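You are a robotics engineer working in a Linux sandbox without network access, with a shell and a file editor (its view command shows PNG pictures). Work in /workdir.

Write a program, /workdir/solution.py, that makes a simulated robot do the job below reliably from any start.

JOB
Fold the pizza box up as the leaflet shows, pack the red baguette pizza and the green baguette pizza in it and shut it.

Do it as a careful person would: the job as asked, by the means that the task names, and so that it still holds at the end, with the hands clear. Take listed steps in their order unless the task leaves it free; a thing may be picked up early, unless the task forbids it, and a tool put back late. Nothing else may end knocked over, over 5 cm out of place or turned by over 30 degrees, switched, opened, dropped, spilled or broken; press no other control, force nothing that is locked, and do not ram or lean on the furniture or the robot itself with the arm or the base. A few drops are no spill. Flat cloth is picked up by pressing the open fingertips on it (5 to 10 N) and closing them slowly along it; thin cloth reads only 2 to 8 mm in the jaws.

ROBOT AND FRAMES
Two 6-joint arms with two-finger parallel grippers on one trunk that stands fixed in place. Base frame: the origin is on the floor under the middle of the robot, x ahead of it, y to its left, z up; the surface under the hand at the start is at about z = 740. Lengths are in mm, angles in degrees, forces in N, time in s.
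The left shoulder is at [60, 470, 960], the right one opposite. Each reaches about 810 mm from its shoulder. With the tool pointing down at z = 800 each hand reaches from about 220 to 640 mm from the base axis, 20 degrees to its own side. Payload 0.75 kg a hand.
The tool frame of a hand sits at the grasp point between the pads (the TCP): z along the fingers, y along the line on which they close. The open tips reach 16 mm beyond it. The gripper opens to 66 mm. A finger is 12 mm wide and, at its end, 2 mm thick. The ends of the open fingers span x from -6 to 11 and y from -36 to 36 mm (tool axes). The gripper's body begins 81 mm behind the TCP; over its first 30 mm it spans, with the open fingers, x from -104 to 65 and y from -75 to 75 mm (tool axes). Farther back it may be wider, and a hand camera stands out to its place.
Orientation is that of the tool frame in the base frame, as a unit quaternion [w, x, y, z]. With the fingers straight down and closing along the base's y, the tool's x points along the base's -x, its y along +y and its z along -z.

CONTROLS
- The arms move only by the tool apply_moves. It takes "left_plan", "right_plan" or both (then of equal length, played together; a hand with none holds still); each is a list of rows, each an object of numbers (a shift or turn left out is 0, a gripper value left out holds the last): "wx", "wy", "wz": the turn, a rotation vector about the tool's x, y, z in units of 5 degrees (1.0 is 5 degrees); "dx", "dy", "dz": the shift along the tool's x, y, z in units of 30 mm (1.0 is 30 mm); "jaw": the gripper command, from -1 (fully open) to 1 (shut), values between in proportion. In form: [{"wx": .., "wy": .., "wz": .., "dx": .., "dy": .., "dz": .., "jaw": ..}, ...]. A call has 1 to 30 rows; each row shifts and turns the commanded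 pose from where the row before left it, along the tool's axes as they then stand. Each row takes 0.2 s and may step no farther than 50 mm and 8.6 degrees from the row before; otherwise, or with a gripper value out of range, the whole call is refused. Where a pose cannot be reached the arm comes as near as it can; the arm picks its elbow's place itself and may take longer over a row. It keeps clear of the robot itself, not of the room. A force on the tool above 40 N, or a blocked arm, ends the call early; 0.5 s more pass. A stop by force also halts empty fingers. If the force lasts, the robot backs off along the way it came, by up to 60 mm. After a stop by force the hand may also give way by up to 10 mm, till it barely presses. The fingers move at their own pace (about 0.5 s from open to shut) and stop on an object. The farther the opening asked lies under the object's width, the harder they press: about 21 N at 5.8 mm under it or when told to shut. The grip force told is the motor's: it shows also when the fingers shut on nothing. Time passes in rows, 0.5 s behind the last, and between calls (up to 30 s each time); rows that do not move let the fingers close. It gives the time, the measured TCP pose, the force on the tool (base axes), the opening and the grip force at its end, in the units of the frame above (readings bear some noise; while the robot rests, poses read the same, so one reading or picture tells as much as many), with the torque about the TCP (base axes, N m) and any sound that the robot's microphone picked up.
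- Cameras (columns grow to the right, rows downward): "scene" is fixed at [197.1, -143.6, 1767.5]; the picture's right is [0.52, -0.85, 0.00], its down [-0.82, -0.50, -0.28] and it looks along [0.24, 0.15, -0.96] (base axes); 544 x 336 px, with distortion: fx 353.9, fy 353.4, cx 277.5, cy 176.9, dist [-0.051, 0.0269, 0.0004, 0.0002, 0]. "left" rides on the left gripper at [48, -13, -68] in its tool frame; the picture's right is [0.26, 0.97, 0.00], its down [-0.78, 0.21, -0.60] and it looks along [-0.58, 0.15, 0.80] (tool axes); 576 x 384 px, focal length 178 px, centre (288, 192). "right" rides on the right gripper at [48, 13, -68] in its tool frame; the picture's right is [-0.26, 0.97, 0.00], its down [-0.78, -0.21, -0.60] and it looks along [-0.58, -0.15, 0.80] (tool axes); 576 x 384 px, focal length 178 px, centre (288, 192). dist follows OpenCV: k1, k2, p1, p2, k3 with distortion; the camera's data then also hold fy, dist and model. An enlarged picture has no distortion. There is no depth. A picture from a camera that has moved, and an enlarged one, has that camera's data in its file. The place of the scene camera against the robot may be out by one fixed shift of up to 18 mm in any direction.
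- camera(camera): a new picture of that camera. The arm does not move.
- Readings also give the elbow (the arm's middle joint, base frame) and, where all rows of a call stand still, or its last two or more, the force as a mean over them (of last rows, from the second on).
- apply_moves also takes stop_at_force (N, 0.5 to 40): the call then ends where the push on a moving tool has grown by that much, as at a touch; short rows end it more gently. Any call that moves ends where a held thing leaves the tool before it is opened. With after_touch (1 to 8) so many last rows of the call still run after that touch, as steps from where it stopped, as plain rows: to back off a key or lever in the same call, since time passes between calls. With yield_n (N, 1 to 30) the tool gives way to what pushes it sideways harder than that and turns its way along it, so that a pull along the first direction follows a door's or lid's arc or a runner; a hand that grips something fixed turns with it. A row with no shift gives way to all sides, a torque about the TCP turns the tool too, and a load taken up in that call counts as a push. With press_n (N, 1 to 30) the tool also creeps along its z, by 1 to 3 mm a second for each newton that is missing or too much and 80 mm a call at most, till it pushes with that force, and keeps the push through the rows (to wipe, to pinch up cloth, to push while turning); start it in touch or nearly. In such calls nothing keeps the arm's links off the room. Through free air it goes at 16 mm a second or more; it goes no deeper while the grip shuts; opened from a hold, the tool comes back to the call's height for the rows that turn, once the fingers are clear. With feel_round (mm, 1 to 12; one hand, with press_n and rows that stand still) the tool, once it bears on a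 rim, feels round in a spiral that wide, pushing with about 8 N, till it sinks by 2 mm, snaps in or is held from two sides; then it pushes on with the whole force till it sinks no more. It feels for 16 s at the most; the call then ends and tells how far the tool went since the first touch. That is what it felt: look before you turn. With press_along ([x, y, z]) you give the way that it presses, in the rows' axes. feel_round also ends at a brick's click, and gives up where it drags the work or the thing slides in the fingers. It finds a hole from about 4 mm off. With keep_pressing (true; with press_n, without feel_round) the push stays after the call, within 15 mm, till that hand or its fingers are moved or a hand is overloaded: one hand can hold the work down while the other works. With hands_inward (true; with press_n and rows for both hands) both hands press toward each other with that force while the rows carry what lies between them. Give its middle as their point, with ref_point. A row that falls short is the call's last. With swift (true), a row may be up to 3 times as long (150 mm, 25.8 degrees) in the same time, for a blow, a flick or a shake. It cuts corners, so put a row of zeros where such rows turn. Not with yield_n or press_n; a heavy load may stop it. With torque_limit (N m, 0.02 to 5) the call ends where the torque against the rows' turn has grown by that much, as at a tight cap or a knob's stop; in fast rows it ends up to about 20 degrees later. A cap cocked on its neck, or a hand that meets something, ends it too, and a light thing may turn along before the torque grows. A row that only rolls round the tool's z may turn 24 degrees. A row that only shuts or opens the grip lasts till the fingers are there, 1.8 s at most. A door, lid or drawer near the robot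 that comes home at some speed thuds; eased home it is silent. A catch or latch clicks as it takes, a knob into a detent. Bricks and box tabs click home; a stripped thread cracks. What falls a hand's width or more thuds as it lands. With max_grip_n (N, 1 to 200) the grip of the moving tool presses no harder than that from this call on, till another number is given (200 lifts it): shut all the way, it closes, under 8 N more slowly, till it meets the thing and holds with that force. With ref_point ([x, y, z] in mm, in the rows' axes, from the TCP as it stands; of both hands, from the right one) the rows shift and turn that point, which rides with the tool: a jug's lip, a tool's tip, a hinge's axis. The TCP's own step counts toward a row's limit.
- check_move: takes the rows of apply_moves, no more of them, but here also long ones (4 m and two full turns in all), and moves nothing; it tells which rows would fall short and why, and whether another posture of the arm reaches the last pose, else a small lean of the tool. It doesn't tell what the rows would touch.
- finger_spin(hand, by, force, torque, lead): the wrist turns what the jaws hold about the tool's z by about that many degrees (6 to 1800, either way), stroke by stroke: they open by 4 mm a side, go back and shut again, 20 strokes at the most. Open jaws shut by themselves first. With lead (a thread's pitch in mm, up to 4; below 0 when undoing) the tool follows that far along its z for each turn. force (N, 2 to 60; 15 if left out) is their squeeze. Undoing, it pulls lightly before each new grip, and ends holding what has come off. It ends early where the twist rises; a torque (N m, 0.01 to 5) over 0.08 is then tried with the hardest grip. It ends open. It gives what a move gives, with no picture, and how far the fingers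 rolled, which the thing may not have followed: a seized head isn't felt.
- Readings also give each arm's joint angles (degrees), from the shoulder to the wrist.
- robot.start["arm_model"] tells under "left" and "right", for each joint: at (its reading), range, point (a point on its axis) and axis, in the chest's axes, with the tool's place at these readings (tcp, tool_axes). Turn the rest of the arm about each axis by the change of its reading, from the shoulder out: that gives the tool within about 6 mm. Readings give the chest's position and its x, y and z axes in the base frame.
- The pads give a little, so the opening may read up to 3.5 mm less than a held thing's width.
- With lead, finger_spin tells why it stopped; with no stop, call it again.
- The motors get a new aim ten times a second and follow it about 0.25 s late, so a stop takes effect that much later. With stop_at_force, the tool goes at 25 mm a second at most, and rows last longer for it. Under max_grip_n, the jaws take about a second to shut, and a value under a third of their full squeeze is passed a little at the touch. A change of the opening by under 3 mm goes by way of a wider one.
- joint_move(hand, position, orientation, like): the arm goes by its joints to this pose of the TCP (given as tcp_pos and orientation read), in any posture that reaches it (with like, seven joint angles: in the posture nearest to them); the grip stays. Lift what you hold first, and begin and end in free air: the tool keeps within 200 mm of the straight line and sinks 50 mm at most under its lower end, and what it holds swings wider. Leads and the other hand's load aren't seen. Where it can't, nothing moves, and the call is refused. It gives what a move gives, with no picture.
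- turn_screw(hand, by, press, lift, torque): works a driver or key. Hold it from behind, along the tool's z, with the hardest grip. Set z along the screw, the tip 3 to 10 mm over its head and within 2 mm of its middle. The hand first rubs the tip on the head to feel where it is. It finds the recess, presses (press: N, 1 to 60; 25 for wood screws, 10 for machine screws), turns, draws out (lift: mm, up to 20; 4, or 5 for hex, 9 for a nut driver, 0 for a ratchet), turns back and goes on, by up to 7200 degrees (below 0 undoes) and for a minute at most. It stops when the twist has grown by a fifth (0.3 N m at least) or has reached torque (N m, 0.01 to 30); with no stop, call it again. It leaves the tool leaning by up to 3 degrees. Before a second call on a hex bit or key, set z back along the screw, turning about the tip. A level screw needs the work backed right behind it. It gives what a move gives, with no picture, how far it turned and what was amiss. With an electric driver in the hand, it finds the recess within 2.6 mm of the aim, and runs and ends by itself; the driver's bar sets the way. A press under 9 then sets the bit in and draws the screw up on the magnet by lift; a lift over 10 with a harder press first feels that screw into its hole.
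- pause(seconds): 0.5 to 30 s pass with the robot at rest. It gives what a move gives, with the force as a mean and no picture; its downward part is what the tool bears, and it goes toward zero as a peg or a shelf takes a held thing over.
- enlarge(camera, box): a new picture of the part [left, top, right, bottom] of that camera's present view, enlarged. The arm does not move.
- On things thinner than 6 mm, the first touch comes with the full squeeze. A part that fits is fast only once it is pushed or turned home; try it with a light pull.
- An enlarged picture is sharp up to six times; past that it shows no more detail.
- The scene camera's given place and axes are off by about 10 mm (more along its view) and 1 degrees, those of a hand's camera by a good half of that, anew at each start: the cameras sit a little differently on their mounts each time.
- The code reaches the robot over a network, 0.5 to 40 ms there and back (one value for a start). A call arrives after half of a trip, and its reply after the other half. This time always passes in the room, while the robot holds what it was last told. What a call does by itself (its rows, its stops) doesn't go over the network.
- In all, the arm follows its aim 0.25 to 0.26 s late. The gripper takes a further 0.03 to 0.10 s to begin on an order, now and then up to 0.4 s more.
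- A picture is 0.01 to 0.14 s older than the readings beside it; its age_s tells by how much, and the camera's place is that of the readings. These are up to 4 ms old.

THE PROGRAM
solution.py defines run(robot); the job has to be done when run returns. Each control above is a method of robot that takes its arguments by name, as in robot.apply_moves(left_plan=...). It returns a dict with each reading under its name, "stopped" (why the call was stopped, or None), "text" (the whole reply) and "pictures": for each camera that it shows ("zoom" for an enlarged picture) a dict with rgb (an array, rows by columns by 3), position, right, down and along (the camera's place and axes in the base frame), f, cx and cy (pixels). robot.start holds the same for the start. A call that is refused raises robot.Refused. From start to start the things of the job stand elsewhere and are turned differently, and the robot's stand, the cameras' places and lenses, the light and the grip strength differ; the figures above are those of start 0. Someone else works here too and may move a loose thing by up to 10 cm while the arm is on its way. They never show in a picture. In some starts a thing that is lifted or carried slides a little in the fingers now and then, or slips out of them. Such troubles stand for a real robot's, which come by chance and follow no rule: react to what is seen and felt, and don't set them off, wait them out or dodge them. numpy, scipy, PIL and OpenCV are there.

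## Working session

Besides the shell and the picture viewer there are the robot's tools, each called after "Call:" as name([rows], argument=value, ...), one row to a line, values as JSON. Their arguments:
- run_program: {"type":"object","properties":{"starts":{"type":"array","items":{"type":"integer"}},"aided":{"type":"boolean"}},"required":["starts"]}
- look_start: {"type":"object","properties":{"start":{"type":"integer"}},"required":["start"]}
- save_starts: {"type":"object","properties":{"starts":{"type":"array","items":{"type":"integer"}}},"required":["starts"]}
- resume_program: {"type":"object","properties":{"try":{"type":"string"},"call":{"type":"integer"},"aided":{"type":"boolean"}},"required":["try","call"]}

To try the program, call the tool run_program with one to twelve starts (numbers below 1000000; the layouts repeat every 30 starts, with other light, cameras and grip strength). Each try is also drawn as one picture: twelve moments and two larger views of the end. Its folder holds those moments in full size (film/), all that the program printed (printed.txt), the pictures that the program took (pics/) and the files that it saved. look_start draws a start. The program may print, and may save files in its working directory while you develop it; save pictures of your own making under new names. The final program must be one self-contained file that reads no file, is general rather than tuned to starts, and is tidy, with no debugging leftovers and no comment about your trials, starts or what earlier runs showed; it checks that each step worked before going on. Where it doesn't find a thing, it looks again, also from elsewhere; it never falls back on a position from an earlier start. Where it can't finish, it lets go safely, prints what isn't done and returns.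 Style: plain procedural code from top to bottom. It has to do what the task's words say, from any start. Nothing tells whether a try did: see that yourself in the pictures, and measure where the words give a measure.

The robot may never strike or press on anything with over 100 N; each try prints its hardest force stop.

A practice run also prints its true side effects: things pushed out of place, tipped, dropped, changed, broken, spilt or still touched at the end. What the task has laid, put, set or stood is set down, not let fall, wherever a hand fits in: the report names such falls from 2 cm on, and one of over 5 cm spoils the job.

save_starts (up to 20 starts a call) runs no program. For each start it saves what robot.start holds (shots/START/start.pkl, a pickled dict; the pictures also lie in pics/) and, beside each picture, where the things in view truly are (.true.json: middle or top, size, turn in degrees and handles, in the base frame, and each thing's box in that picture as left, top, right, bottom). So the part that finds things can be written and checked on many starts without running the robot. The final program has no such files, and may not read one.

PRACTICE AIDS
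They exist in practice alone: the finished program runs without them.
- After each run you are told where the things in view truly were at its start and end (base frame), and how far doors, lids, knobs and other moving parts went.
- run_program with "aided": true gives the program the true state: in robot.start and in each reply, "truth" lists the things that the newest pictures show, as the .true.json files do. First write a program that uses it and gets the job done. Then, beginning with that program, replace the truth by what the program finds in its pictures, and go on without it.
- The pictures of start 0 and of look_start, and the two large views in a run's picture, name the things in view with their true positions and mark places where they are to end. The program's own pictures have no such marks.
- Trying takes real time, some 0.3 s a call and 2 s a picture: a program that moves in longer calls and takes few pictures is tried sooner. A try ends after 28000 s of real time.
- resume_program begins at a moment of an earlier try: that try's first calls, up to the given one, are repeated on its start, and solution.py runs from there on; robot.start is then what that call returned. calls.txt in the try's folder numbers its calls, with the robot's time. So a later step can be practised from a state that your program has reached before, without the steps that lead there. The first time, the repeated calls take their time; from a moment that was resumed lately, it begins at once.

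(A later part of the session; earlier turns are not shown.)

```bash
cd /workdir; sed -n 381,740p w/steps.py
```

```text
def raising_steps(frame, lean, flip):
    """The outer finger slides under the lifted edge, swings the front wall up and lets it sink back."""
    pose = lambda x, z: placed(frame, vec(x, 0, z), jaws_along_x(-38, lean, flip), flip * 35)
    steps = [(pose(x, -1.5), 66, -frame[1][:, 0] * push - UP * 2) for x, push in ((122, 0), (108, 0), (98, 2))]
    for a in range(8, 100, 11):
        steps.append((pose(90 * cos(a), 90 * sin(a)), 66, frame[1] @ vec(-sin(a), 0, cos(a)) * min(4.5, a / 6)))
    return steps + [(pose(r * cos(a), r * sin(a)), 66, np.zeros(3)) for a, r in ((75, 90), (58, 90), (42, 90), (28, 150))]


def wall_steps(frame, lean, flip):
    """The inner finger pushes the panels up, over and down. The outer one stays in front of the wall.

    If the panels already form a hook, the jaws slide over it and the outer finger stands the wall up."""
    pose = lambda point, slant, y: placed(frame, point, jaws_along_x(-slant, lean, flip), flip * y)
    now, steps = vec(*[S['fold'][name] for name in FRONT]), []
    hooked = now[1] + now[2] > 75
    for wall in np.linspace(min(now[0], 88) - 16, 91, 5) if hooked else ():
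        R = rot_y(-wall)
        steps.append((pose(R @ vec(33, 0, -CARD / 2), min(122 - wall, 66), 30), 60, frame[1] @ R[:, 2] * 5 * (wall > now[0])))
    for *fold, out, slant, push, ahead in FRONT_PATH:
        if hooked and fold[1] + fold[2] < now[1] + now[2]:
            continue
        wall, top, inner = fold[0], *(np.maximum(fold[1:], now[1:]) if fold[1] < 74 else fold[1:])
        R = rot_y(-wall - top - inner)
        point = rot_y(-wall) @ vec(53.5, 0, 0) + rot_y(-wall - top) @ vec(6.6, 0, 0) + R @ vec(out, 0, -2)
        opening = 66 if ahead > 66 else min(66, (ahead - point[0]) / cos(slant))
        steps.append((pose(point, slant, -opening / 2), opening, frame[1] @ R[:, 2] * push))
    return steps


def round_wall(frame, lean, flip, opening):
    """The pose with the fingertips just over the base and the outer finger against the front wall."""
    return placed(frame, vec(CARD / 2, 0, 4.5), jaws_along_x(-2, lean, flip), flip * opening / 2)


def front_spots(alongs=(0, -18, 18)):
    for h, along, lean, flip in product(HANDS, alongs, (0, -15, 15, -30, 30), (1, -1)):
        yield h, abs(lean) / 10 + abs(along) / 15, (ride(crease_frame('front wall'), (vec(0, along, 0), np.eye(3))), lean, flip)


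def plan_front():
    options = []
    for h, cost, spot in front_spots():
        steps = raising_steps(*spot)
        options.append((h, cost, [(moved(steps[0][0], UP * 60), 66)] + [step[:2] for step in steps[::3]], steps))
    return choose_pair(options, FRONT, FRONT_EARS, panel_balls(FRONT, {'front wall': 96}))


def raise_front(chosen):
    _, (_, (h, _, _, steps), _, hover), hold = chosen
    hold_base(hold)
    join_in(h, hover, 66)
    settle_on(h, moved(steps[0][0], UP * 3), UP * 8)
    follow(2, **{h: steps[:-4]})
    dwell(4)
    follow(4, **{h: steps[-4:]})
    S['fold']['front wall'] = 50
    stop_holding(other(h))


def seating_options(h):
    for u, lean, heading, flip in product((-70, -45, 45, 70), (15, 30, 42), range(0, 360, 45), (1, -1)):
        pose = placed(S['box'], vec(u, -91.5, 57), rot_z(heading) @ rot_y(lean) @ rot_z(-heading) @ jaws_along_x(0, 0, flip))
        yield h, lean / 12, [(moved(pose, UP * 25 - pose[1][:, 2] * 15), 0), (pose, 0)], pose


def plan_wall():
    """Chooses how one hand folds the wall, and how the other holds the base and then presses the wall's top."""
    options = []
    for h, cost, spot in front_spots():
        steps = wall_steps(*spot)
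        plan = [(moved(steps[0][0], box_dir(0, -30, 25)), 66)] + [step[:2] for step in steps[::2]] + [(round_wall(*spot, 12), 12)]
        options.append((h, cost, plan, (steps, spot)))
    merit, work, hold = choose_pair(options, FRONT, FRONT_EARS, panel_balls(FRONT, dict(zip(FRONT, (91, 74, 11)))))
    squeezing = work[2][-len(balls_now(work[1][0])):]
    for seat in ranked(seating_options(hold[1][0]), FRONT, also=squeezing + (0, 0, 0, 8)):
        return min(merit, seat[0] + 3), work, hold, seat
    raise Trouble('the hands cannot both get at the wall top')


def fold_wall(chosen):
    """Folds the wall top over and the inner wall down, and squeezes the double wall."""
    _, (_, (h, _, _, (steps, spot)), _, hover), hold, seat = chosen
    hold_base(hold)
    join_in(h, hover, steps[0][1])
    settle_on(h, steps[0][0], box_dir(0, -10, 0))
    S['fold'].update({name: max(S['fold'][name] + 2, angle) for name, angle in zip(FRONT, (50, 38, 12))})
    follow(**{h: steps[1:-3]})
    dwell(5)
    watch(h, 'held')
    follow(**{h: steps[-3:] + [(round_wall(*spot, 34), 34, np.zeros(3))] * 2})
    S['fold'].update(zip(FRONT, (52, 46, 60)))
    for _ in until(lambda: S['reply'][h + '_opening'] < 9.5, 8, 'the inner wall does not go down'):
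        move(h, round_wall(*spot, S['reply'][h + '_opening']), opening=S['reply'][h + '_opening'] + 1)
        move(h, round_wall(*spot, max(10, S['reply'][h + '_opening'] - 10)), opening=0, rows=10)
        watch(h, 'shut')
    S['fold'].update(zip(FRONT + SIDES + FRONT_EARS, (90, 80, 100, 89, 89, 90, 90)))
    seat_tabs(seat, h, round_wall(*spot, 9))
    move(h, wanted(h), opening=30, rows=3)
    shift(h, UP * 70, rows=5)


def seat_tabs(seat, squeezer, planned):
    """While one hand holds the double wall loosely, the other presses on its top till the tabs click into their slots."""
    _, (h, _, _, pose), _, hover = seat
    move(squeezer, planned, opening=9, rows=4)
    watch(squeezer, 'eased')
    stop_holding(h)
    pose = moved(pose, box_dir(0, (in_box(true_pose(squeezer)[0]) - in_box(planned[0]))[1], 0))
    join_in(h, hover, 0)
    settle_on(h, moved(pose, UP * 5), UP * 6)
    for opening in (9, 7.5, 10.5, 6):
        for push in (4, 12, 20, 26, 30):
            bear(h, (pose, None, -UP * push, 2))
            watch(h, push)
        dwell(8)
        watch(h, 'held')
        if S['clicks'] >= 2:
            S['fold'].update(dict.fromkeys(FRONT, 90))
            break
        bear(h, (pose, None, -UP * 3, 3))
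        for opening in (0, opening):
            move(squeezer, planned, opening=opening, rows=5)
    relax(h)
    shift(h, UP * 25 - pose[1][:, 2] * 40)


# ---------------------------------------------------------------- the lid

LID = family('back wall')
LID_PATH = [(0, 0, 90), (8, 6, 78), (20, 12, 66), (35, 15, 58), (50, 16, 52)]
UPRIGHT_PATH = [  # the two folds, how far out on the lid the fingers push, their slant and their push
    (28, 6, 168, 48, 0), (42, 9, 168, 44, 1), (56, 12, 168, 40, 2), (70, 14, 168, 35, 2), (82, 16, 168, 35, 2),
    (91, 20, 160, 35, 2)]
RETURN_PATH = [(91, 20, 160, 35, 2), (68, 12, 168, 35, 0), (42, 4, 172, 40, 0), (24, 0, 200, 40, 0)]


def lid_at(wall, lid, flap=None):
    return dict(zip(BACK, (wall, lid, S['fold']['flap'] if flap is None else flap)))


def lid_poses(spot, out):
    """Where a hand that pinches the flap has to be while it swings the back wall and the lid up."""
    hold = ride(inverse(panel_pose('flap', {'flap': 90})), pinch(*spot, 0, out))
    return [ride(panel_pose('flap', lid_at(*folds)), hold) for folds in LID_PATH]


def plan_lid_lift():
    options = [(h, cost, grab_plan(spot, 'flap') + [(pose, 0) for pose in lid_poses(spot, 19)[1:]], spot)
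               for h, cost, spot in spots_on('flap', (0, -25, 25))]
    return choose_pair(options, LID, also=panel_balls(LID, lid_at(50, 16)))


def lift_lid(chosen):
    """Lifts the lid off the table by its flap, so far that a finger gets under it afterwards."""
    _, (_, (h, _, _, spot), _, hover), hold = chosen
    hold_base(hold)
    poses = lid_poses(spot, grab(h, spot, 'flap', hover, join_in))
    follow(2, **{h: [(pose, None, np.zeros(3)) for pose in poses[1:] + poses[-1:]]})
    dwell(5)
    watch(h, 'held')
    move(h, poses[-2], poses[-3])
    move(h, poses[-3], opening=60, rows=3)
    shift(h, -poses[-3][1][:, 2] * 50)
    S['fold'].update(lid_at(25, 3))
    stop_holding(other(h))


def lid_pushing_options(then):
    """From behind, the shut fingers push the lid upright, and then along a further path."""
    wall, lid = S['fold']['back wall'], S['fold']['lid']
    path = [(wall - 12, lid, 168, 48, 0)] + [row for row in UPRIGHT_PATH if row[0] > min(wall, 80)] + then
    for h, along, lean, flip in product(HANDS, (0, -25, 25), (0, -15, 15, -30, 30), (1, -1)):
        frame, steps = ride(crease_frame('back wall'), (vec(0, along, 0), np.eye(3))), []
        for wall, lid, out, slant, push in path:
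            R = rot_y(-wall - lid)
            point = rot_y(-wall) @ vec(53.2, 0, 0) + R @ vec(out, 0, -1.4)
            steps.append((placed(frame, point, jaws_along_x(-slant, lean, flip), -flip), 0, frame[1] @ R[:, 2] * push))
        plan = [(moved(steps[0][0], frame[1] @ vec(40, 0, 15)), 0)] + [step[:2] for step in steps[::2]]
        yield h, abs(lean) / 10 + abs(along) / 15, plan, steps


def plan_lid():
    return choose_pair(lid_pushing_options(RETURN_PATH), LID, also=panel_balls(LID, lid_at(91, 20)))


def raise_lid(chosen):
    _, (_, (h, _, _, steps), _, hover), hold = chosen
    hold_base(hold)
    join_in(h, hover, 0)
    move(h, steps[0][0])
    follow(2, **{h: steps[1:-3]})
    dwell(8)
    watch(h, 'held')
    follow(3, **{h: steps[-3:]})
    S['fold'].update(lid_at(40, 8))
    stop_holding(other(h))


SHUT_PATH = [(91, 25, 130, 35, 3), (91, 35, 112, 35, 3), (91, 45, 100, 35, 4), (90, 55, 93, 35, 4), (90, 65, 88, 35, 4),
             (90, 65, 88, 35, 4), (90, 66, 88, 35, 4), (90, 67, 88, 35, 5), (90, 71, 87, 35, 6), (90, 75, 86, 35, 7),
             (90, 79, 85, 35, 8), (90, 82, 85, 35, 8), (90, 85, 85, 35, 8), (90, 90, 85, 35, 9)]
TUCK_PATH = [  # the fingertips' place before and over the front wall, their slant and their push
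    (34, 86, 28, 0), (10, 85, 28, 0), (-5, 80, 30, 2), (-18, 75, 34, 3), (-17, 68, 38, 3), (-16, 63, 40, 3),
    (-15, 61, 42, 3), (-14, 61, 42, 3), (20, 70, 42, 0), (30, 80, 42, 0)]


def plan_shutting():
    """Chooses how one hand lowers the lid, and how the other holds the front wall and then tucks the flap in."""
    lower, clamps, tucks = choose(lid_pushing_options(SHUT_PATH), LID), [], []
    for h, cost, (frame, lean, flip) in front_spots((0, -25, 25)):
        if h != lower[1][0]:
            pose = placed(frame, vec(-3.3, 0, 20), jaws_along_x(0, lean, flip))
            clamps.append((h, cost, [(moved(pose, UP * 55), 28), (pose, 28)], pose))
            steps = [(placed(frame, vec(x, 0, z), jaws_along_x(-slant, lean, flip), -flip * 2.2), 0, -frame[1][:, 0] * push)
                     for x, z, slant, push in TUCK_PATH]
            tucks.append((h, cost, [(moved(steps[0][0], box_dir(0, -20, 0)), 0)] + [step[:2] for step in steps], steps))
    clamp, tuck = choose(clamps, FRONT), choose(tucks, LID)
    return min(lower[0], clamp[0], tuck[0]), lower, clamp, tuck


def shut_lid(chosen):
    (_, (h, _, _, steps), _, hover), (_, (g, _, _, clamp), _, over), (_, (_, _, _, tuck), _, ready) = chosen[1:]
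    approach(g, over, 28)
    settle_on(g, clamp, UP * 45)
    move(g, clamp, opening=12, rows=2)
    move(g, clamp, opening=0, rows=4, push=-UP * 3)
    watch(g, 'clamps')
    join_in(h, hover, 0)
    move(h, steps[0][0])
    follow(2, **{h: steps[1:-13]})
    move(g, wanted(g), opening=24, push=np.zeros(3), rows=2)
    shift(g, UP * 45)
    shift(g, box_dir(0, -60, 0), opening=0)
    go(**{g: swing(g, ready)})
    settle_on(g, tuck[0][0], box_dir(0, -8, 0))
    follow(**{h: steps[-13:-9]})
    follow(**{h: steps[-9:] + steps[-1:], g: tuck[1:]})
    S['fold'].update(lid_at(90, 92, 87), **dict.fromkeys(WINGS, 88))
    dwell(15)
    watch(h, 'held')
    relax(h)
    shift(h, -wanted(h)[1][:, 2] * 50)
    watch(h, 'off')


# ---------------------------------------------------------------- the pizzas
# A pizza's frame lies in the middle of its underside, with x across it and y along it.

PLACES = [(vec(s * 31, 4, CARD), rot_z(0)) for s in (1, -1)] + [(vec(0, 4 + s * 31, CARD), rot_z(90)) for s in (1, -1)]


def fits_in(place):
    """Whether a pizza at this place in the box lies flat and leaves room for the wings, the flap and the other pizza."""
    u, v, z = carried(place, [(x, y, 0) for x, y in product((-12, 12), (-70, 70))]).T
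    apart = [cdist(carried(place, PIZZA), carried(packed, PIZZA)).min() for packed in S['packed'].values()]
    return np.abs(u).max() < 81 and v.min() > -77 and v.max() < 90 and z.max() < 9 and min(apart, default=99) > 24


def carrying_ways(name, place):
    options = []
    for h, lean, roll, flip, about in product(HANDS, (0, -12, 12, -24, 24, -36, 36), (0, -8, 8), (1, -1), (0, 180)):
        take, put = (placed(frame, vec(0, 7 * np.tan(np.radians(lean)), 3 + abs(roll) / 2), jaws_along_x(roll, lean, flip))
                     for frame in (S['pizzas'][name], ride(S['box'], (place[0], place[1] @ rot_z(about)))))
        plan = [(moved(take, UP * 85), 58), (take, 58), (moved(take, UP * 85), 43), (moved(put, UP * 95), 43), (put, 54)]
        options.append((h, abs(lean) / 10 + abs(roll), plan, None))
    return ranked(options, touched=['pizzas'])


def plan_pack(name):
    """Chooses a free place in the box that leaves one within reach for the other pizza."""
    found = []
    for k, place in enumerate(PLACES):
        for entry in islice(carrying_ways(name, place) if fits_in(place) else (), 1):
            after = [next(carrying_ways(n, PLACES[k ^ 1]), [-2])[0] for n in S['pizzas'] if n != name]
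            found.append((min([entry[0]] + after), *entry[1:]))
    if not found:
        raise Trouble(f'no hand can carry the {name} pizza into the box')
    return max(found, key=lambda entry: entry[0])


def inspect_pizza(h, name):
    """Looks at a pizza from two places over it, which also tells how high it lies."""
    here, pics = wanted(h), []
    for aside in (40, 0):
        move(h, moved(here, unit((shoulder(h) - here[0]) * (1, 1, 0)) * aside))
        pics.append(picture(h))
    spot = lambda pizza, reach: spot_pizza(pics[1], name, pizza[0], reach, 1, numbers_of(pizza)[2] + np.arange(-15, 16))
    first, pizza = spot(S['pizzas'][name], 30)
    if first < 0.2:
        raise Trouble(f'the {name} pizza is not where it should be')
    strip = lambda pic, z: sample(pic, pic['light'], carried(pizza, level_grid(UP * (SAUCE + z - pizza[0][2]), 60, 1)[48:73]))
    z = min(np.arange(TABLE - 4, TABLE + 45), key=lambda z: np.nanstd(strip(pics[0], z) - strip(pics[1], z)))
    S['z'] = z
    level = min((TABLE + CARD * (np.abs(in_box(pizza[0])).max() < 90), TABLE + BOARD), key=lambda level: abs(level - z))
    match, pizza = spot((vec(*pizza[0][:2], level if abs(level - z) < 7 else z), pizza[1]), 14)
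    if match < 0.25:
        raise Trouble(f'the {name} pizza is not where it should be')
    S['match'] = match
    S['pizzas'][name] = pizza


def holds_pizza(h):
    return 34 < S['reply'][h + '_opening'] < 48


def set_down(h, pose):
    move(h, moved(pose, UP * 12), rows=5, carrying=True)
    trim(h)
    for push in (2, 6):
        bear(h, (pose, None, -UP * push, 3))
        watch(h, 'set')
    move(h, pose, opening=54, push=np.zeros(3), rows=3, max_grip_n=200)
    ARM[h]['extra'] = np.zeros(3)
    shift(h, UP * 95, rows=4)


def pack(chosen, name):
    _, (h, _, plan, _), _, hover = chosen
    (take, _), _, (over, _), (put, _) = plan[1:]
    grip = ride(inverse(S['pizzas'][name]), take)
    join_in(h, hover, 58)
    inspect_pizza(h, name)
    take = ride(S['pizzas'][name], grip)
    settle_on(h, moved(take, UP * 22), UP * 10)
    move(h, take, rows=3)
    watch(h, 'down')
    move(h, take, opening=0, rows=8, max_grip_n=12)
    watch(h, 'grip')
    if not holds_pizza(h):
        raise Trouble(f'the fingers missed the {name} pizza')
    try:
        move(h, moved(take, UP * 10), moved(take, UP * 85), rows=3, carrying=True)
        move(h, over, rows=8, carrying=True)
        trim(h)
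        check_unmoved()
    except Trouble:
        if holds_pizza(h):
            move(h, moved(take, UP * 85), rows=8, carrying=True)
            set_down(h, take)
        raise
    set_down(h, put)
    S['pizzas'][name] = ride(put, inverse(grip))
    inspect_pizza(h, name)
    place = ride(inverse(S['box']), S['pizzas'][name])
    if fits_in(place):
        S['packed'][name] = place
        del S['pizzas'][name]
```

```bash
cd /workdir; cat w/job.py w/dev.py w/mk2.sh w/e0.py w/mock.py
```

```text
# ---------------------------------------------------------------- the job

HANDY = vec(400, 100, 0)    # the place of the box that suits both arms best
AMPLE = 8                   # a merit that needs no bettering


def remoteness(box):
    return np.linalg.norm((numbers_of(box) - HANDY) * (1, 1, 2)) / 25


STATIONS = sorted(map(box_pose, product(range(355, 476, 15), range(55, 281, 15), range(-30, 31, 10))), key=remoteness)


def worth_of(box, plan, details):
    """How well a step could be done with the box at a place."""
    here, S['box'] = S['box'], box
    try:
        return min(plan(*details)[0], AMPLE) - remoteness(box)
    except Trouble:
        return -99
    finally:
        S['box'] = here


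def free_stations():
    """The places to which the box can slide without touching anything or leaving the table."""
    dots = in_box(box_dots())
    things = np.r_[S['things'], low_things()]
    tree = cKDTree(things[:, :3])

    def clearance(box):
        points = carried(box, dots)
        distance, k = tree.query(points, distance_upper_bound=60)
        return min((distance - np.r_[things[:, 3], 0][k]).min(), points[:, 0].min() - 175)

    least = min(clearance(S['box']) - 1, 8)
    for box in STATIONS:
        on_table = carried(box, DOTS['base'])[:, 0].min() > S['edge'] + 3
        if on_table and clearance(box) > 12 and all(clearance(between(S['box'], box, t)) > least for t in (0.3, 0.6)):
            yield box


def make_room(plan, details):
    """Slides the box to a place where a step can be done clearly better, if there is one."""
    best, goal = worth_of(S['box'], plan, details) + 2.5, None
    if best >= AMPLE or max(S['fold'][name] for name in SIDES) < 50:
        return
    survey(picture('scene'))
    for k, box in enumerate(free_stations()):
        if best >= AMPLE - remoteness(box) or k > (12 if best > -50 else 150):
            break
        worth = worth_of(box, plan, details)
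        if worth > best and worth_of(S['box'], plan_drag, [box]) > -99:
            best, goal = worth, box
    if goal:
        attempt(plan_drag, drag, goal)


def attempt(plan, step, *details):
    """Does a step, gets clear if it fails, and looks at what came of it."""
    before, trust = dict(S['fold']), 20
    try:
        step(plan(*details), *details)
    except (Trouble, S['robot'].Refused) as trouble:
        print(trouble)
        withdraw()
        trust = 4
    look(before, trust)


def perform(plan, step, *details):
    make_room(plan, details)
    attempt(plan, step, *details)


def crease(name, angle, enough):
    """Folds a panel over till it stays at enough of an angle by itself."""
    for _ in until(lambda: S['fold'][name] >= enough, 9, f'the {name} does not stay folded'):
        if S['fold'][name] < 27:
            perform(plan_lift, lift, name)
        else:
            perform(plan_bend, bend, name, angle)


def fold_sides():
    for name in sorted(SIDES, key=lambda name: -worth_of(S['box'], plan_lift, [name])):
        crease(name, 136, 68)
    for name in SIDES:
        for _ in until(lambda: S['set'].get(name, 0) > 87, 3, f'the {name} does not stand upright'):
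            perform(plan_overfold, overfold, name)


def fold_ears():
    for name in EARS:
        for _ in until(lambda: S['fold'][name] > 68, 4, f'the {name} does not stay folded'):
            crease(PANELS[name][0], 90, 58)
            perform(plan_ear, fold_ear, name)


def wall_doubled():
    return S['fold']['front wall'] > 78 and S['fold']['wall top'] + S['fold']['inner wall'] > 160


def fold_front():
    for _ in until(lambda: S['fold']['front wall'] > 30, 6, 'the front wall does not stay up'):
        perform(plan_lift, lift, 'inner wall')
        if S['fold']['inner wall'] > 1.5:
            perform(plan_front, raise_front)
    for _ in until(lambda: wall_doubled() and S['clicks'] >= 2, 4, 'the front wall does not lock'):
        for name in () if wall_doubled() else SIDES:    # they sag, and the wall only closes over the ears of upright sides
            perform(plan_bend, bend, name, 90)
        perform(plan_wall, fold_wall)


def fold_lid():
    """The wings and the flap are creased while the table still backs the lid. Then the lid goes up."""
    for name in WINGS:
        crease(name, 145, 74)
    crease('flap', 108, 54)
    for _ in until(lambda: S['fold']['back wall'] > 32, 5, 'the lid does not stay up'):
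        if S['fold']['back wall'] < 16:
            perform(plan_lid_lift, lift_lid)
        else:
            perform(plan_lid, raise_lid)


def pack_pizzas():
    for name in PIZZAS:
        for _ in until(lambda: name in S['packed'], 6, f'the {name} pizza does not lie in the box'):
            find_pizza(name)
            perform(plan_pack, pack, name)


def shut_box():
    shut = lambda: S['fold']['back wall'] > 80 and S['fold']['back wall'] + S['fold']['lid'] > 174
    for _ in until(shut, 3, 'the lid does not stay shut'):
        perform(plan_shutting, shut_lid)


STAGES = [('find the blank', calibrate), ('fold the sides up', fold_sides), ('fold the ears in', fold_ears),
          ('fold and lock the front wall', fold_front), ('fold the lid', fold_lid), ('pack the pizzas', pack_pizzas),
          ('shut the box', shut_box)]


def run(robot):
    done = 0
    try:
        begin(robot)
        for _, stage in STAGES:
            stage()
            done += 1
        print('The box is folded, packed and shut.')
    except (Trouble, robot.Refused) as trouble:
        withdraw()
        print(f"{trouble}. Not done: {', '.join(words for words, _ in STAGES[done:])}.")


# ================================================================ DEV ONLY
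import pickle, os, base64, zlib, traceback
np.set_printoptions(precision=1,suppress=True,linewidth=200)
TRUE={'near side':'left side','far side':'right side','near front ear':'left front ear','far front ear':'right front ear','near back ear':'left back ear','far back ear':'right back ear','front wall':'front wall','wall top':'wall top','inner wall':'inner wall','back wall':'back wall','lid':'lid','near wing':'left lid wing','far wing':'right lid wing','flap':'lid flap'}
SHORT=dict(zip(TRUE,'ns fs nfe ffe nbe fbe F T I B lid nw fw flap'.split()))
D={'calls':0,'watch':0}
import time
class Counted:
    def __init__(s,r): s.r=r; s.start=dict(r.start); s.Refused=r.Refused
    def __getattr__(s,n):
        f=getattr(s.r,n)
        def g(**k):
            t=time.time(); D['calls']+=1; r=f(**k); D['time']=r.get('time_s',D.get('time'))
            e=D.setdefault('timing',{}).setdefault(n,[0,0]); e[0]+=1; e[1]+=time.time()-t; return r
        return g
def seen(reply):
    if 'truth' in reply:
        t=reply['truth']; t=t['things'] if isinstance(t,dict) else t
        D.setdefault('T',{}).update({x['name']:x for x in t}); D['fresh']={x['name'] for x in t}
_note=note
def note(r):
    _note(r); seen(r)
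    D.setdefault('log',[]).append(({h:(ARM[h]['q'],ARM[h]['push'],ARM[h]['tip'],ARM[h]['sent']) for h in ARM if 'sent' in ARM[h]},{k:v for k,v in r.items() if k not in ('pictures','truth')},S.get('box')))
    for l in r['text'].split('\n'):
        if not l.startswith(('left_','right_','time_s','chest')) and l.strip() and any(w in l for w in ('short','sound','click','hear','thud')): say('TEXT',l[:120])
    if r['stopped']: say('STOP',D['calls'],r['stopped'][:70])
def fb(h): return (force(h)@S['box'][1]).round(0).astype(int).tolist()
def tb(h): return in_box(tip_now(h))
def zoom(at=None,size=240):
    sc=D.get('sc') or S['robot'].camera(camera='scene')['pictures']['scene']; D['sc']={k:v for k,v in sc.items() if k!='rgb'}
    eye=(vec(*sc['position']),np.array([sc['right'],sc['down'],sc['along']]).T); at=box_point(0,60,20) if at is None else at
    c,d=project(sc,eye,at[None]); c=c[0]; w=size*sc['f']/d[0]*1.6
    r=S['robot'].enlarge(camera='scene',box=[int(x) for x in (max(0,c[0]-w),max(0,c[1]-w*.62),min(544,c[0]+w),min(336,c[1]+w*.62))]); seen(r); return r
def truth_text(changed=False):
    if 'T' not in D: return ''
    T=D['T']; b=T.get('pizza box',{}); o=[]; last=D.setdefault('shown',{})
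    for n,t in TRUE.items():
        k='pizza box '+t
        if k in T and (abs(T[k]['now']-last.get(n,0))>1.5 if changed else abs(T[k]['now'])>1.5): o.append(f"{SHORT[n]}={T[k]['now']:.0f}{'' if k in D['fresh'] else '?'}"); last[n]=T[k]['now']
    return ('' if changed else f"{[int(x) for x in b.get('centre',[])]} {b.get('yaw')} ")+(f"t{b.get('tilt')} " if b.get('tilt') else '')+' '.join(o)
def ints(x): return ','.join(str(int(round(v))) for v in x)
def watch(h,tag=''):
    if D.get('op') in ZOOM: zoom(tip_now(h),170)
    seen(S['reply'])
    e=in_box(wanted(h)[0])-in_box(true_pose(h)[0])
    log(' ',h[0],tag if isinstance(tag,str) else round(tag),ints(tb(h)),'e',ints(e),'f',ints(fb(h)),'o',ints((S['reply'][h+'_opening'],S['reply'][h+'_finger_force'])),truth_text(True))
def true_box():
    T=D['T']; b=T['pizza box']; a=[];w=[]
    for n in ('front wall','back wall','near side','far side'):
        k='pizza box '+TRUE[n]
        if k in D['fresh'] and k in T:
            x=T[k]['axis']; d=PANELS[n][2]; a.append(np.degrees(np.arctan2(x[1],x[0])-np.arctan2(-d[0],d[1])))
            p=np.array(T[k]['pivot'][:2])-b['centre'][:2]; a.append(np.degrees(np.arctan2(p[1],p[0])-np.arctan2(d[1],d[0])))
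    y=b['yaw']+np.mean([0]+[(x-b['yaw']+180)%360-180 for x in a])
    return vec(b['centre'][0],b['centre'][1],y)
ZOOM=(); STOP_AT=None
def log(*a):
    with open('log.txt','a') as f: _print(*a,file=f)
_print=print
QUIET=True
def print(*a,**k):
    log(*a)
    if not QUIET or str(a[0]).startswith(('EXC','END','DONE','halt')): _print(*a,**k)
def say(*a): print('  ',*a)
def report():
    last=D.setdefault('last',{}); o=' '.join(f'{SHORT[n]}={a:.0f}' for n,a in S['fold'].items() if abs(a-last.get(n,0))>3.5)
    last.update({n:a for n,a in S['fold'].items() if abs(a-last.get(n,0))>3.5}); e=''
    if 'T' in D and 'pizza box' in D['T']:
        d=box_numbers()-true_box(); D.setdefault('delta',d*(1,1,0)); d=d-D['delta']
        bad=[f"{SHORT[n]}:{D['T']['pizza box '+t]['now']:.0f}/{S['fold'][n]:.0f}" for n,t in TRUE.items() if 'pizza box '+t in D['fresh'] and abs(D['T']['pizza box '+t]['now']-S['fold'][n])>4.5]
        if np.abs(d).max()>2.2: bad.append(f'pose {d}')
        if bad: e=' !'+' '.join(bad)
        log('TRUE',truth_text())
    return f"{ints(box_numbers())} q{S.get('share',0)*100:.0f} {o}{e}"
_attempt=attempt
def attempt(plan,step,*d):
    checkpoint(); c=D['calls']; D['op']=step.__name__; tag=[step.__name__.split('_')[-1]]+[SHORT.get(x,x) if isinstance(x,str) else '' for x in d[:1]]
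    log('BEGIN',c,*tag)
    def planned(*d):
        e=plan(*d); h=e[1][0] if isinstance(e[1][0],str) else e[1][1][0]; tag.append(f'{h[0]}{e[0]:.0f}'); return e
    try: _attempt(planned,step,*d)
    finally:
        if 'check' in S: log('check',S.pop('check'))
        print(f'c{c}',*tag,report(),flush=True)
        if step is pack: say('z',S.get('z'),'m%.2f'%S.get('match',0),[numbers_of(p) for p in S['packed'].values()])
    D['ops']=D.get('ops',0)+1
    if STOP_AT and STOP_AT(): raise SystemExit
def checkpoint():
    st={'pictures':{k:dict(v,rgb=v['rgb'].shape) for k,v in S['robot'].start['pictures'].items()}}
    s={k:v for k,v in S.items() if k!='robot'}; s['reply']={k:v for k,v in S['reply'].items() if k not in ('pictures','truth')}
    st=(s,ARM,{k:v for k,v in D.items() if k!='log'},st)
    open(f"ck_{D['calls']}.txt",'w').write(base64.b64encode(zlib.compress(pickle.dumps(st))).decode())
def restore(robot):
    s,a,d,st=pickle.loads(zlib.decompress(base64.b64decode(CK))); S.update(s,robot=robot); ARM.update(a); D.update(d); D['ops']=0
    for v in st['pictures'].values(): v['rgb']=np.zeros(v['rgb'],np.uint8)
    robot.start=st
def first(): pass
def run(robot):
    robot=Counted(robot); t0=time.time()
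    try:
        if CK: restore(robot); first()
        else: begin(robot); seen(robot.start); D['stage']=0
        for D['stage'] in range(D['stage'],len(STAGES)):
            STAGES[D['stage']][1]()
            if D['stage']==0: c=S['calibration']; print('cal',c[0],'%.2f %.2f'%c[1:3],ints(c[3]),'edge',S['edge'],list(S['pizzas']),'%.0fs'%(time.time()-t0))
        print('DONE')
    except SystemExit: checkpoint(); print('halt',D['calls'])
    except Exception as e:
        print('EXC',repr(e),[(f.name,f.lineno) for f in traceback.extract_tb(e.__traceback__)][1:])
        try: zoom(); print(truth_text())
        except Exception: pass
    finally:
        pickle.dump(D.get('log'),open('log.pkl','wb')); log(D.get('timing'))
        print('END %.0fs'%(time.time()-t0),'cpu %.0f'%time.process_time(),'sim',D.get('time'),'calls',D['calls'])
#!/bin/bash
# mk2.sh [runs/X/ck_N.txt] files...
cd /workdir
CK=""; if [[ $1 == *ck_* ]]; then CK=$(cat $1); shift; fi
(cat w/core.py w/model.py w/sight.py w/steps.py; cat w/job.py 2>/dev/null; cat w/dev.py; echo "CK='$CK'"; cat "$@") > solution.py; python3 -m py_compile solution.py
STOP_AT=lambda: D['ops']>48
# runs the whole job on a kinematic mock: mock.py s ...
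import pickle,time,sys,json,os
os.makedirs('/tmp/mock%d'%os.getpid(),exist_ok=True); os.chdir('/tmp/mock%d'%os.getpid())
exec(''.join(open(f'/workdir/w/{f}.py').read() for f in 'core model sight steps job dev'.split())); CK=''; QUIET=False
class Mock:
    class Refused(Exception): pass
    def __init__(s,st):
        s.start=st; S['reply']=st; s.pose={h:read_pose(h) for h in HANDS}; s.q={h:read_joints(h) for h in HANDS}; s.o=dict.fromkeys(HANDS,66.)
    def reply(s):
        r=dict(text='click click' if D.get('op')=='fold_wall' else '',stopped=None,time_s=0)
        for h in HANDS:
            x,y,z,w=Rotation.from_matrix(s.pose[h][1]).as_quat(); q=s.q[h]; g=SIGN[h]
            r.update({h+'_tcp_pos':s.pose[h][0],h+'_orientation':[w,x,y,z],h+'_joint angles':[g*q[0],q[1],0,q[2],g*q[3],q[4],g*q[5]],h+'_opening':s.o[h],h+'_finger_force':0,h+'_ft_force':-ARM.get(h,{}).get('push',np.zeros(3)),h+'_wrist_torque':[0,0,0]})
        return r
    def joint_move(s,hand,position,orientation,like):
        w,x,y,z=orientation; s.pose[hand]=vec(*position),Rotation.from_quat([x,y,z,w]).as_matrix(); return s.reply()
    def pause(s,seconds): return s.reply()
    def apply_moves(s,**k):
        json.dumps(k)
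        for h in HANDS:
            rows=k.get(h+'_plan',[]); assert len(rows)<=30
            for r in rows:
                s.pose[h]=ride(s.pose[h],(vec(r['dx'],r['dy'],r['dz'])*30,turn(vec(r['wx'],r['wy'],r['wz'])*5)))
                s.q[h],m=solve_chain(shoulder(h),s.pose[h],s.q[h])
                if m<-3: say('SHORT',D.get('op'),h,round(m))
                if 'jaw' in r: s.o[h]=max((1-r['jaw'])*33,{'lift':length_of(D['name']) if D.get('op')=='lift' else 0,'pack':42}.get(D.get('op'),2.5) if D.get('op') else 0)
        return s.reply()
def give(h,q,push): return np.zeros(6)
def calibrate():
    for h in HANDS: ARM[h]['park']=rest_places(h)[0]
    t=json.load(open(f'/workdir/shots/{START}/pics/000_scene.true.json')); t=t['things'] if isinstance(t,dict) else t; T={x['name']:x for x in t}
    pic=develop('scene',S['robot'].start['pictures']['scene']); S['box']=spot_box(pic,220,60)
    eye,m=match_blank(pic,S['box']); b=T['pizza box']; S['box']=box_pose((*b['centre'][:2],b['yaw'])); pic['eye']=ride(S['box'],eye)
    S['packed']={'red':0,'green':0}; _survey(pic); S['packed']={}
    a,b=T['red baguette pizza'],T['green baguette pizza']; b=T.get('serving board',dict(centre=np.add(a['centre'],b['centre'])/2,yaw=a['yaw'])); P=box_pose((*b['centre'][:2],b['yaw']))
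    ring=[(x,y,0) for x in np.linspace(-70,70,24) for y in (-95,95)]+[(x,y,0) for x in (-70,70) for y in np.linspace(-95,95,32)]
    S['clutter']=np.r_[S['clutter'][S['clutter'][:,1]>S['box'][0][1]+200],carried(P,ring)[:,:2]]
    for n in PIZZAS: t=T[n+' baguette pizza']; S['pizzas'][n]=(vec(*t['centre'][:2],752),rot_z(t['yaw']))
    go(**{h: swing(h, ARM[h]['park'], opening=66) for h in HANDS}); S['calibration']=0,0,0,box_numbers()
STAGES[0]=('',calibrate); _survey=survey
survey=picture=find_pizza=inspect_pizza=check_unmoved=lambda *a:0
def look(*a): park()
_a2=attempt
def attempt(plan,step,*d):
    D['name']=d[0] if d else ''; _a2(plan,step,*d); D['op']=None
checkpoint=lambda:0
OUT=[]
def _print(*a,file=None,**k):
    if not file: OUT.append(' '.join(map(str,a)))
for START in map(int,sys.argv[1:]):
    S.clear(); ARM.clear(); D.clear(); D.update(calls=0); OUT[:]=[]; t=time.process_time()
    run(Mock(pickle.load(open(f'/workdir/shots/{START}/start.pkl','rb'))))
    o=[]
    for l in OUT:
        w=l.split()
        if re.match(r'c\d+ ',l):
            m=re.search(r' ([lr]-?\d+) (\S+) q',l)
            if w[1]=='drag': o.append('>'+(m[2] if m else '?'))
            elif not m or int(m[1][1:])<5: o.append(''.join(w[1:3]) +':'+(m[1] if m else 'X'))
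        elif not l.startswith('   z') and (not o or o[-1]!='['+l.strip()+']'): o.append('['+l.strip()+']')
    sys.stdout.write(f"{START} "+' '.join(o)[:900]+' %.0fs\n'%(time.process_time()-t)); sys.stdout.flush()
```

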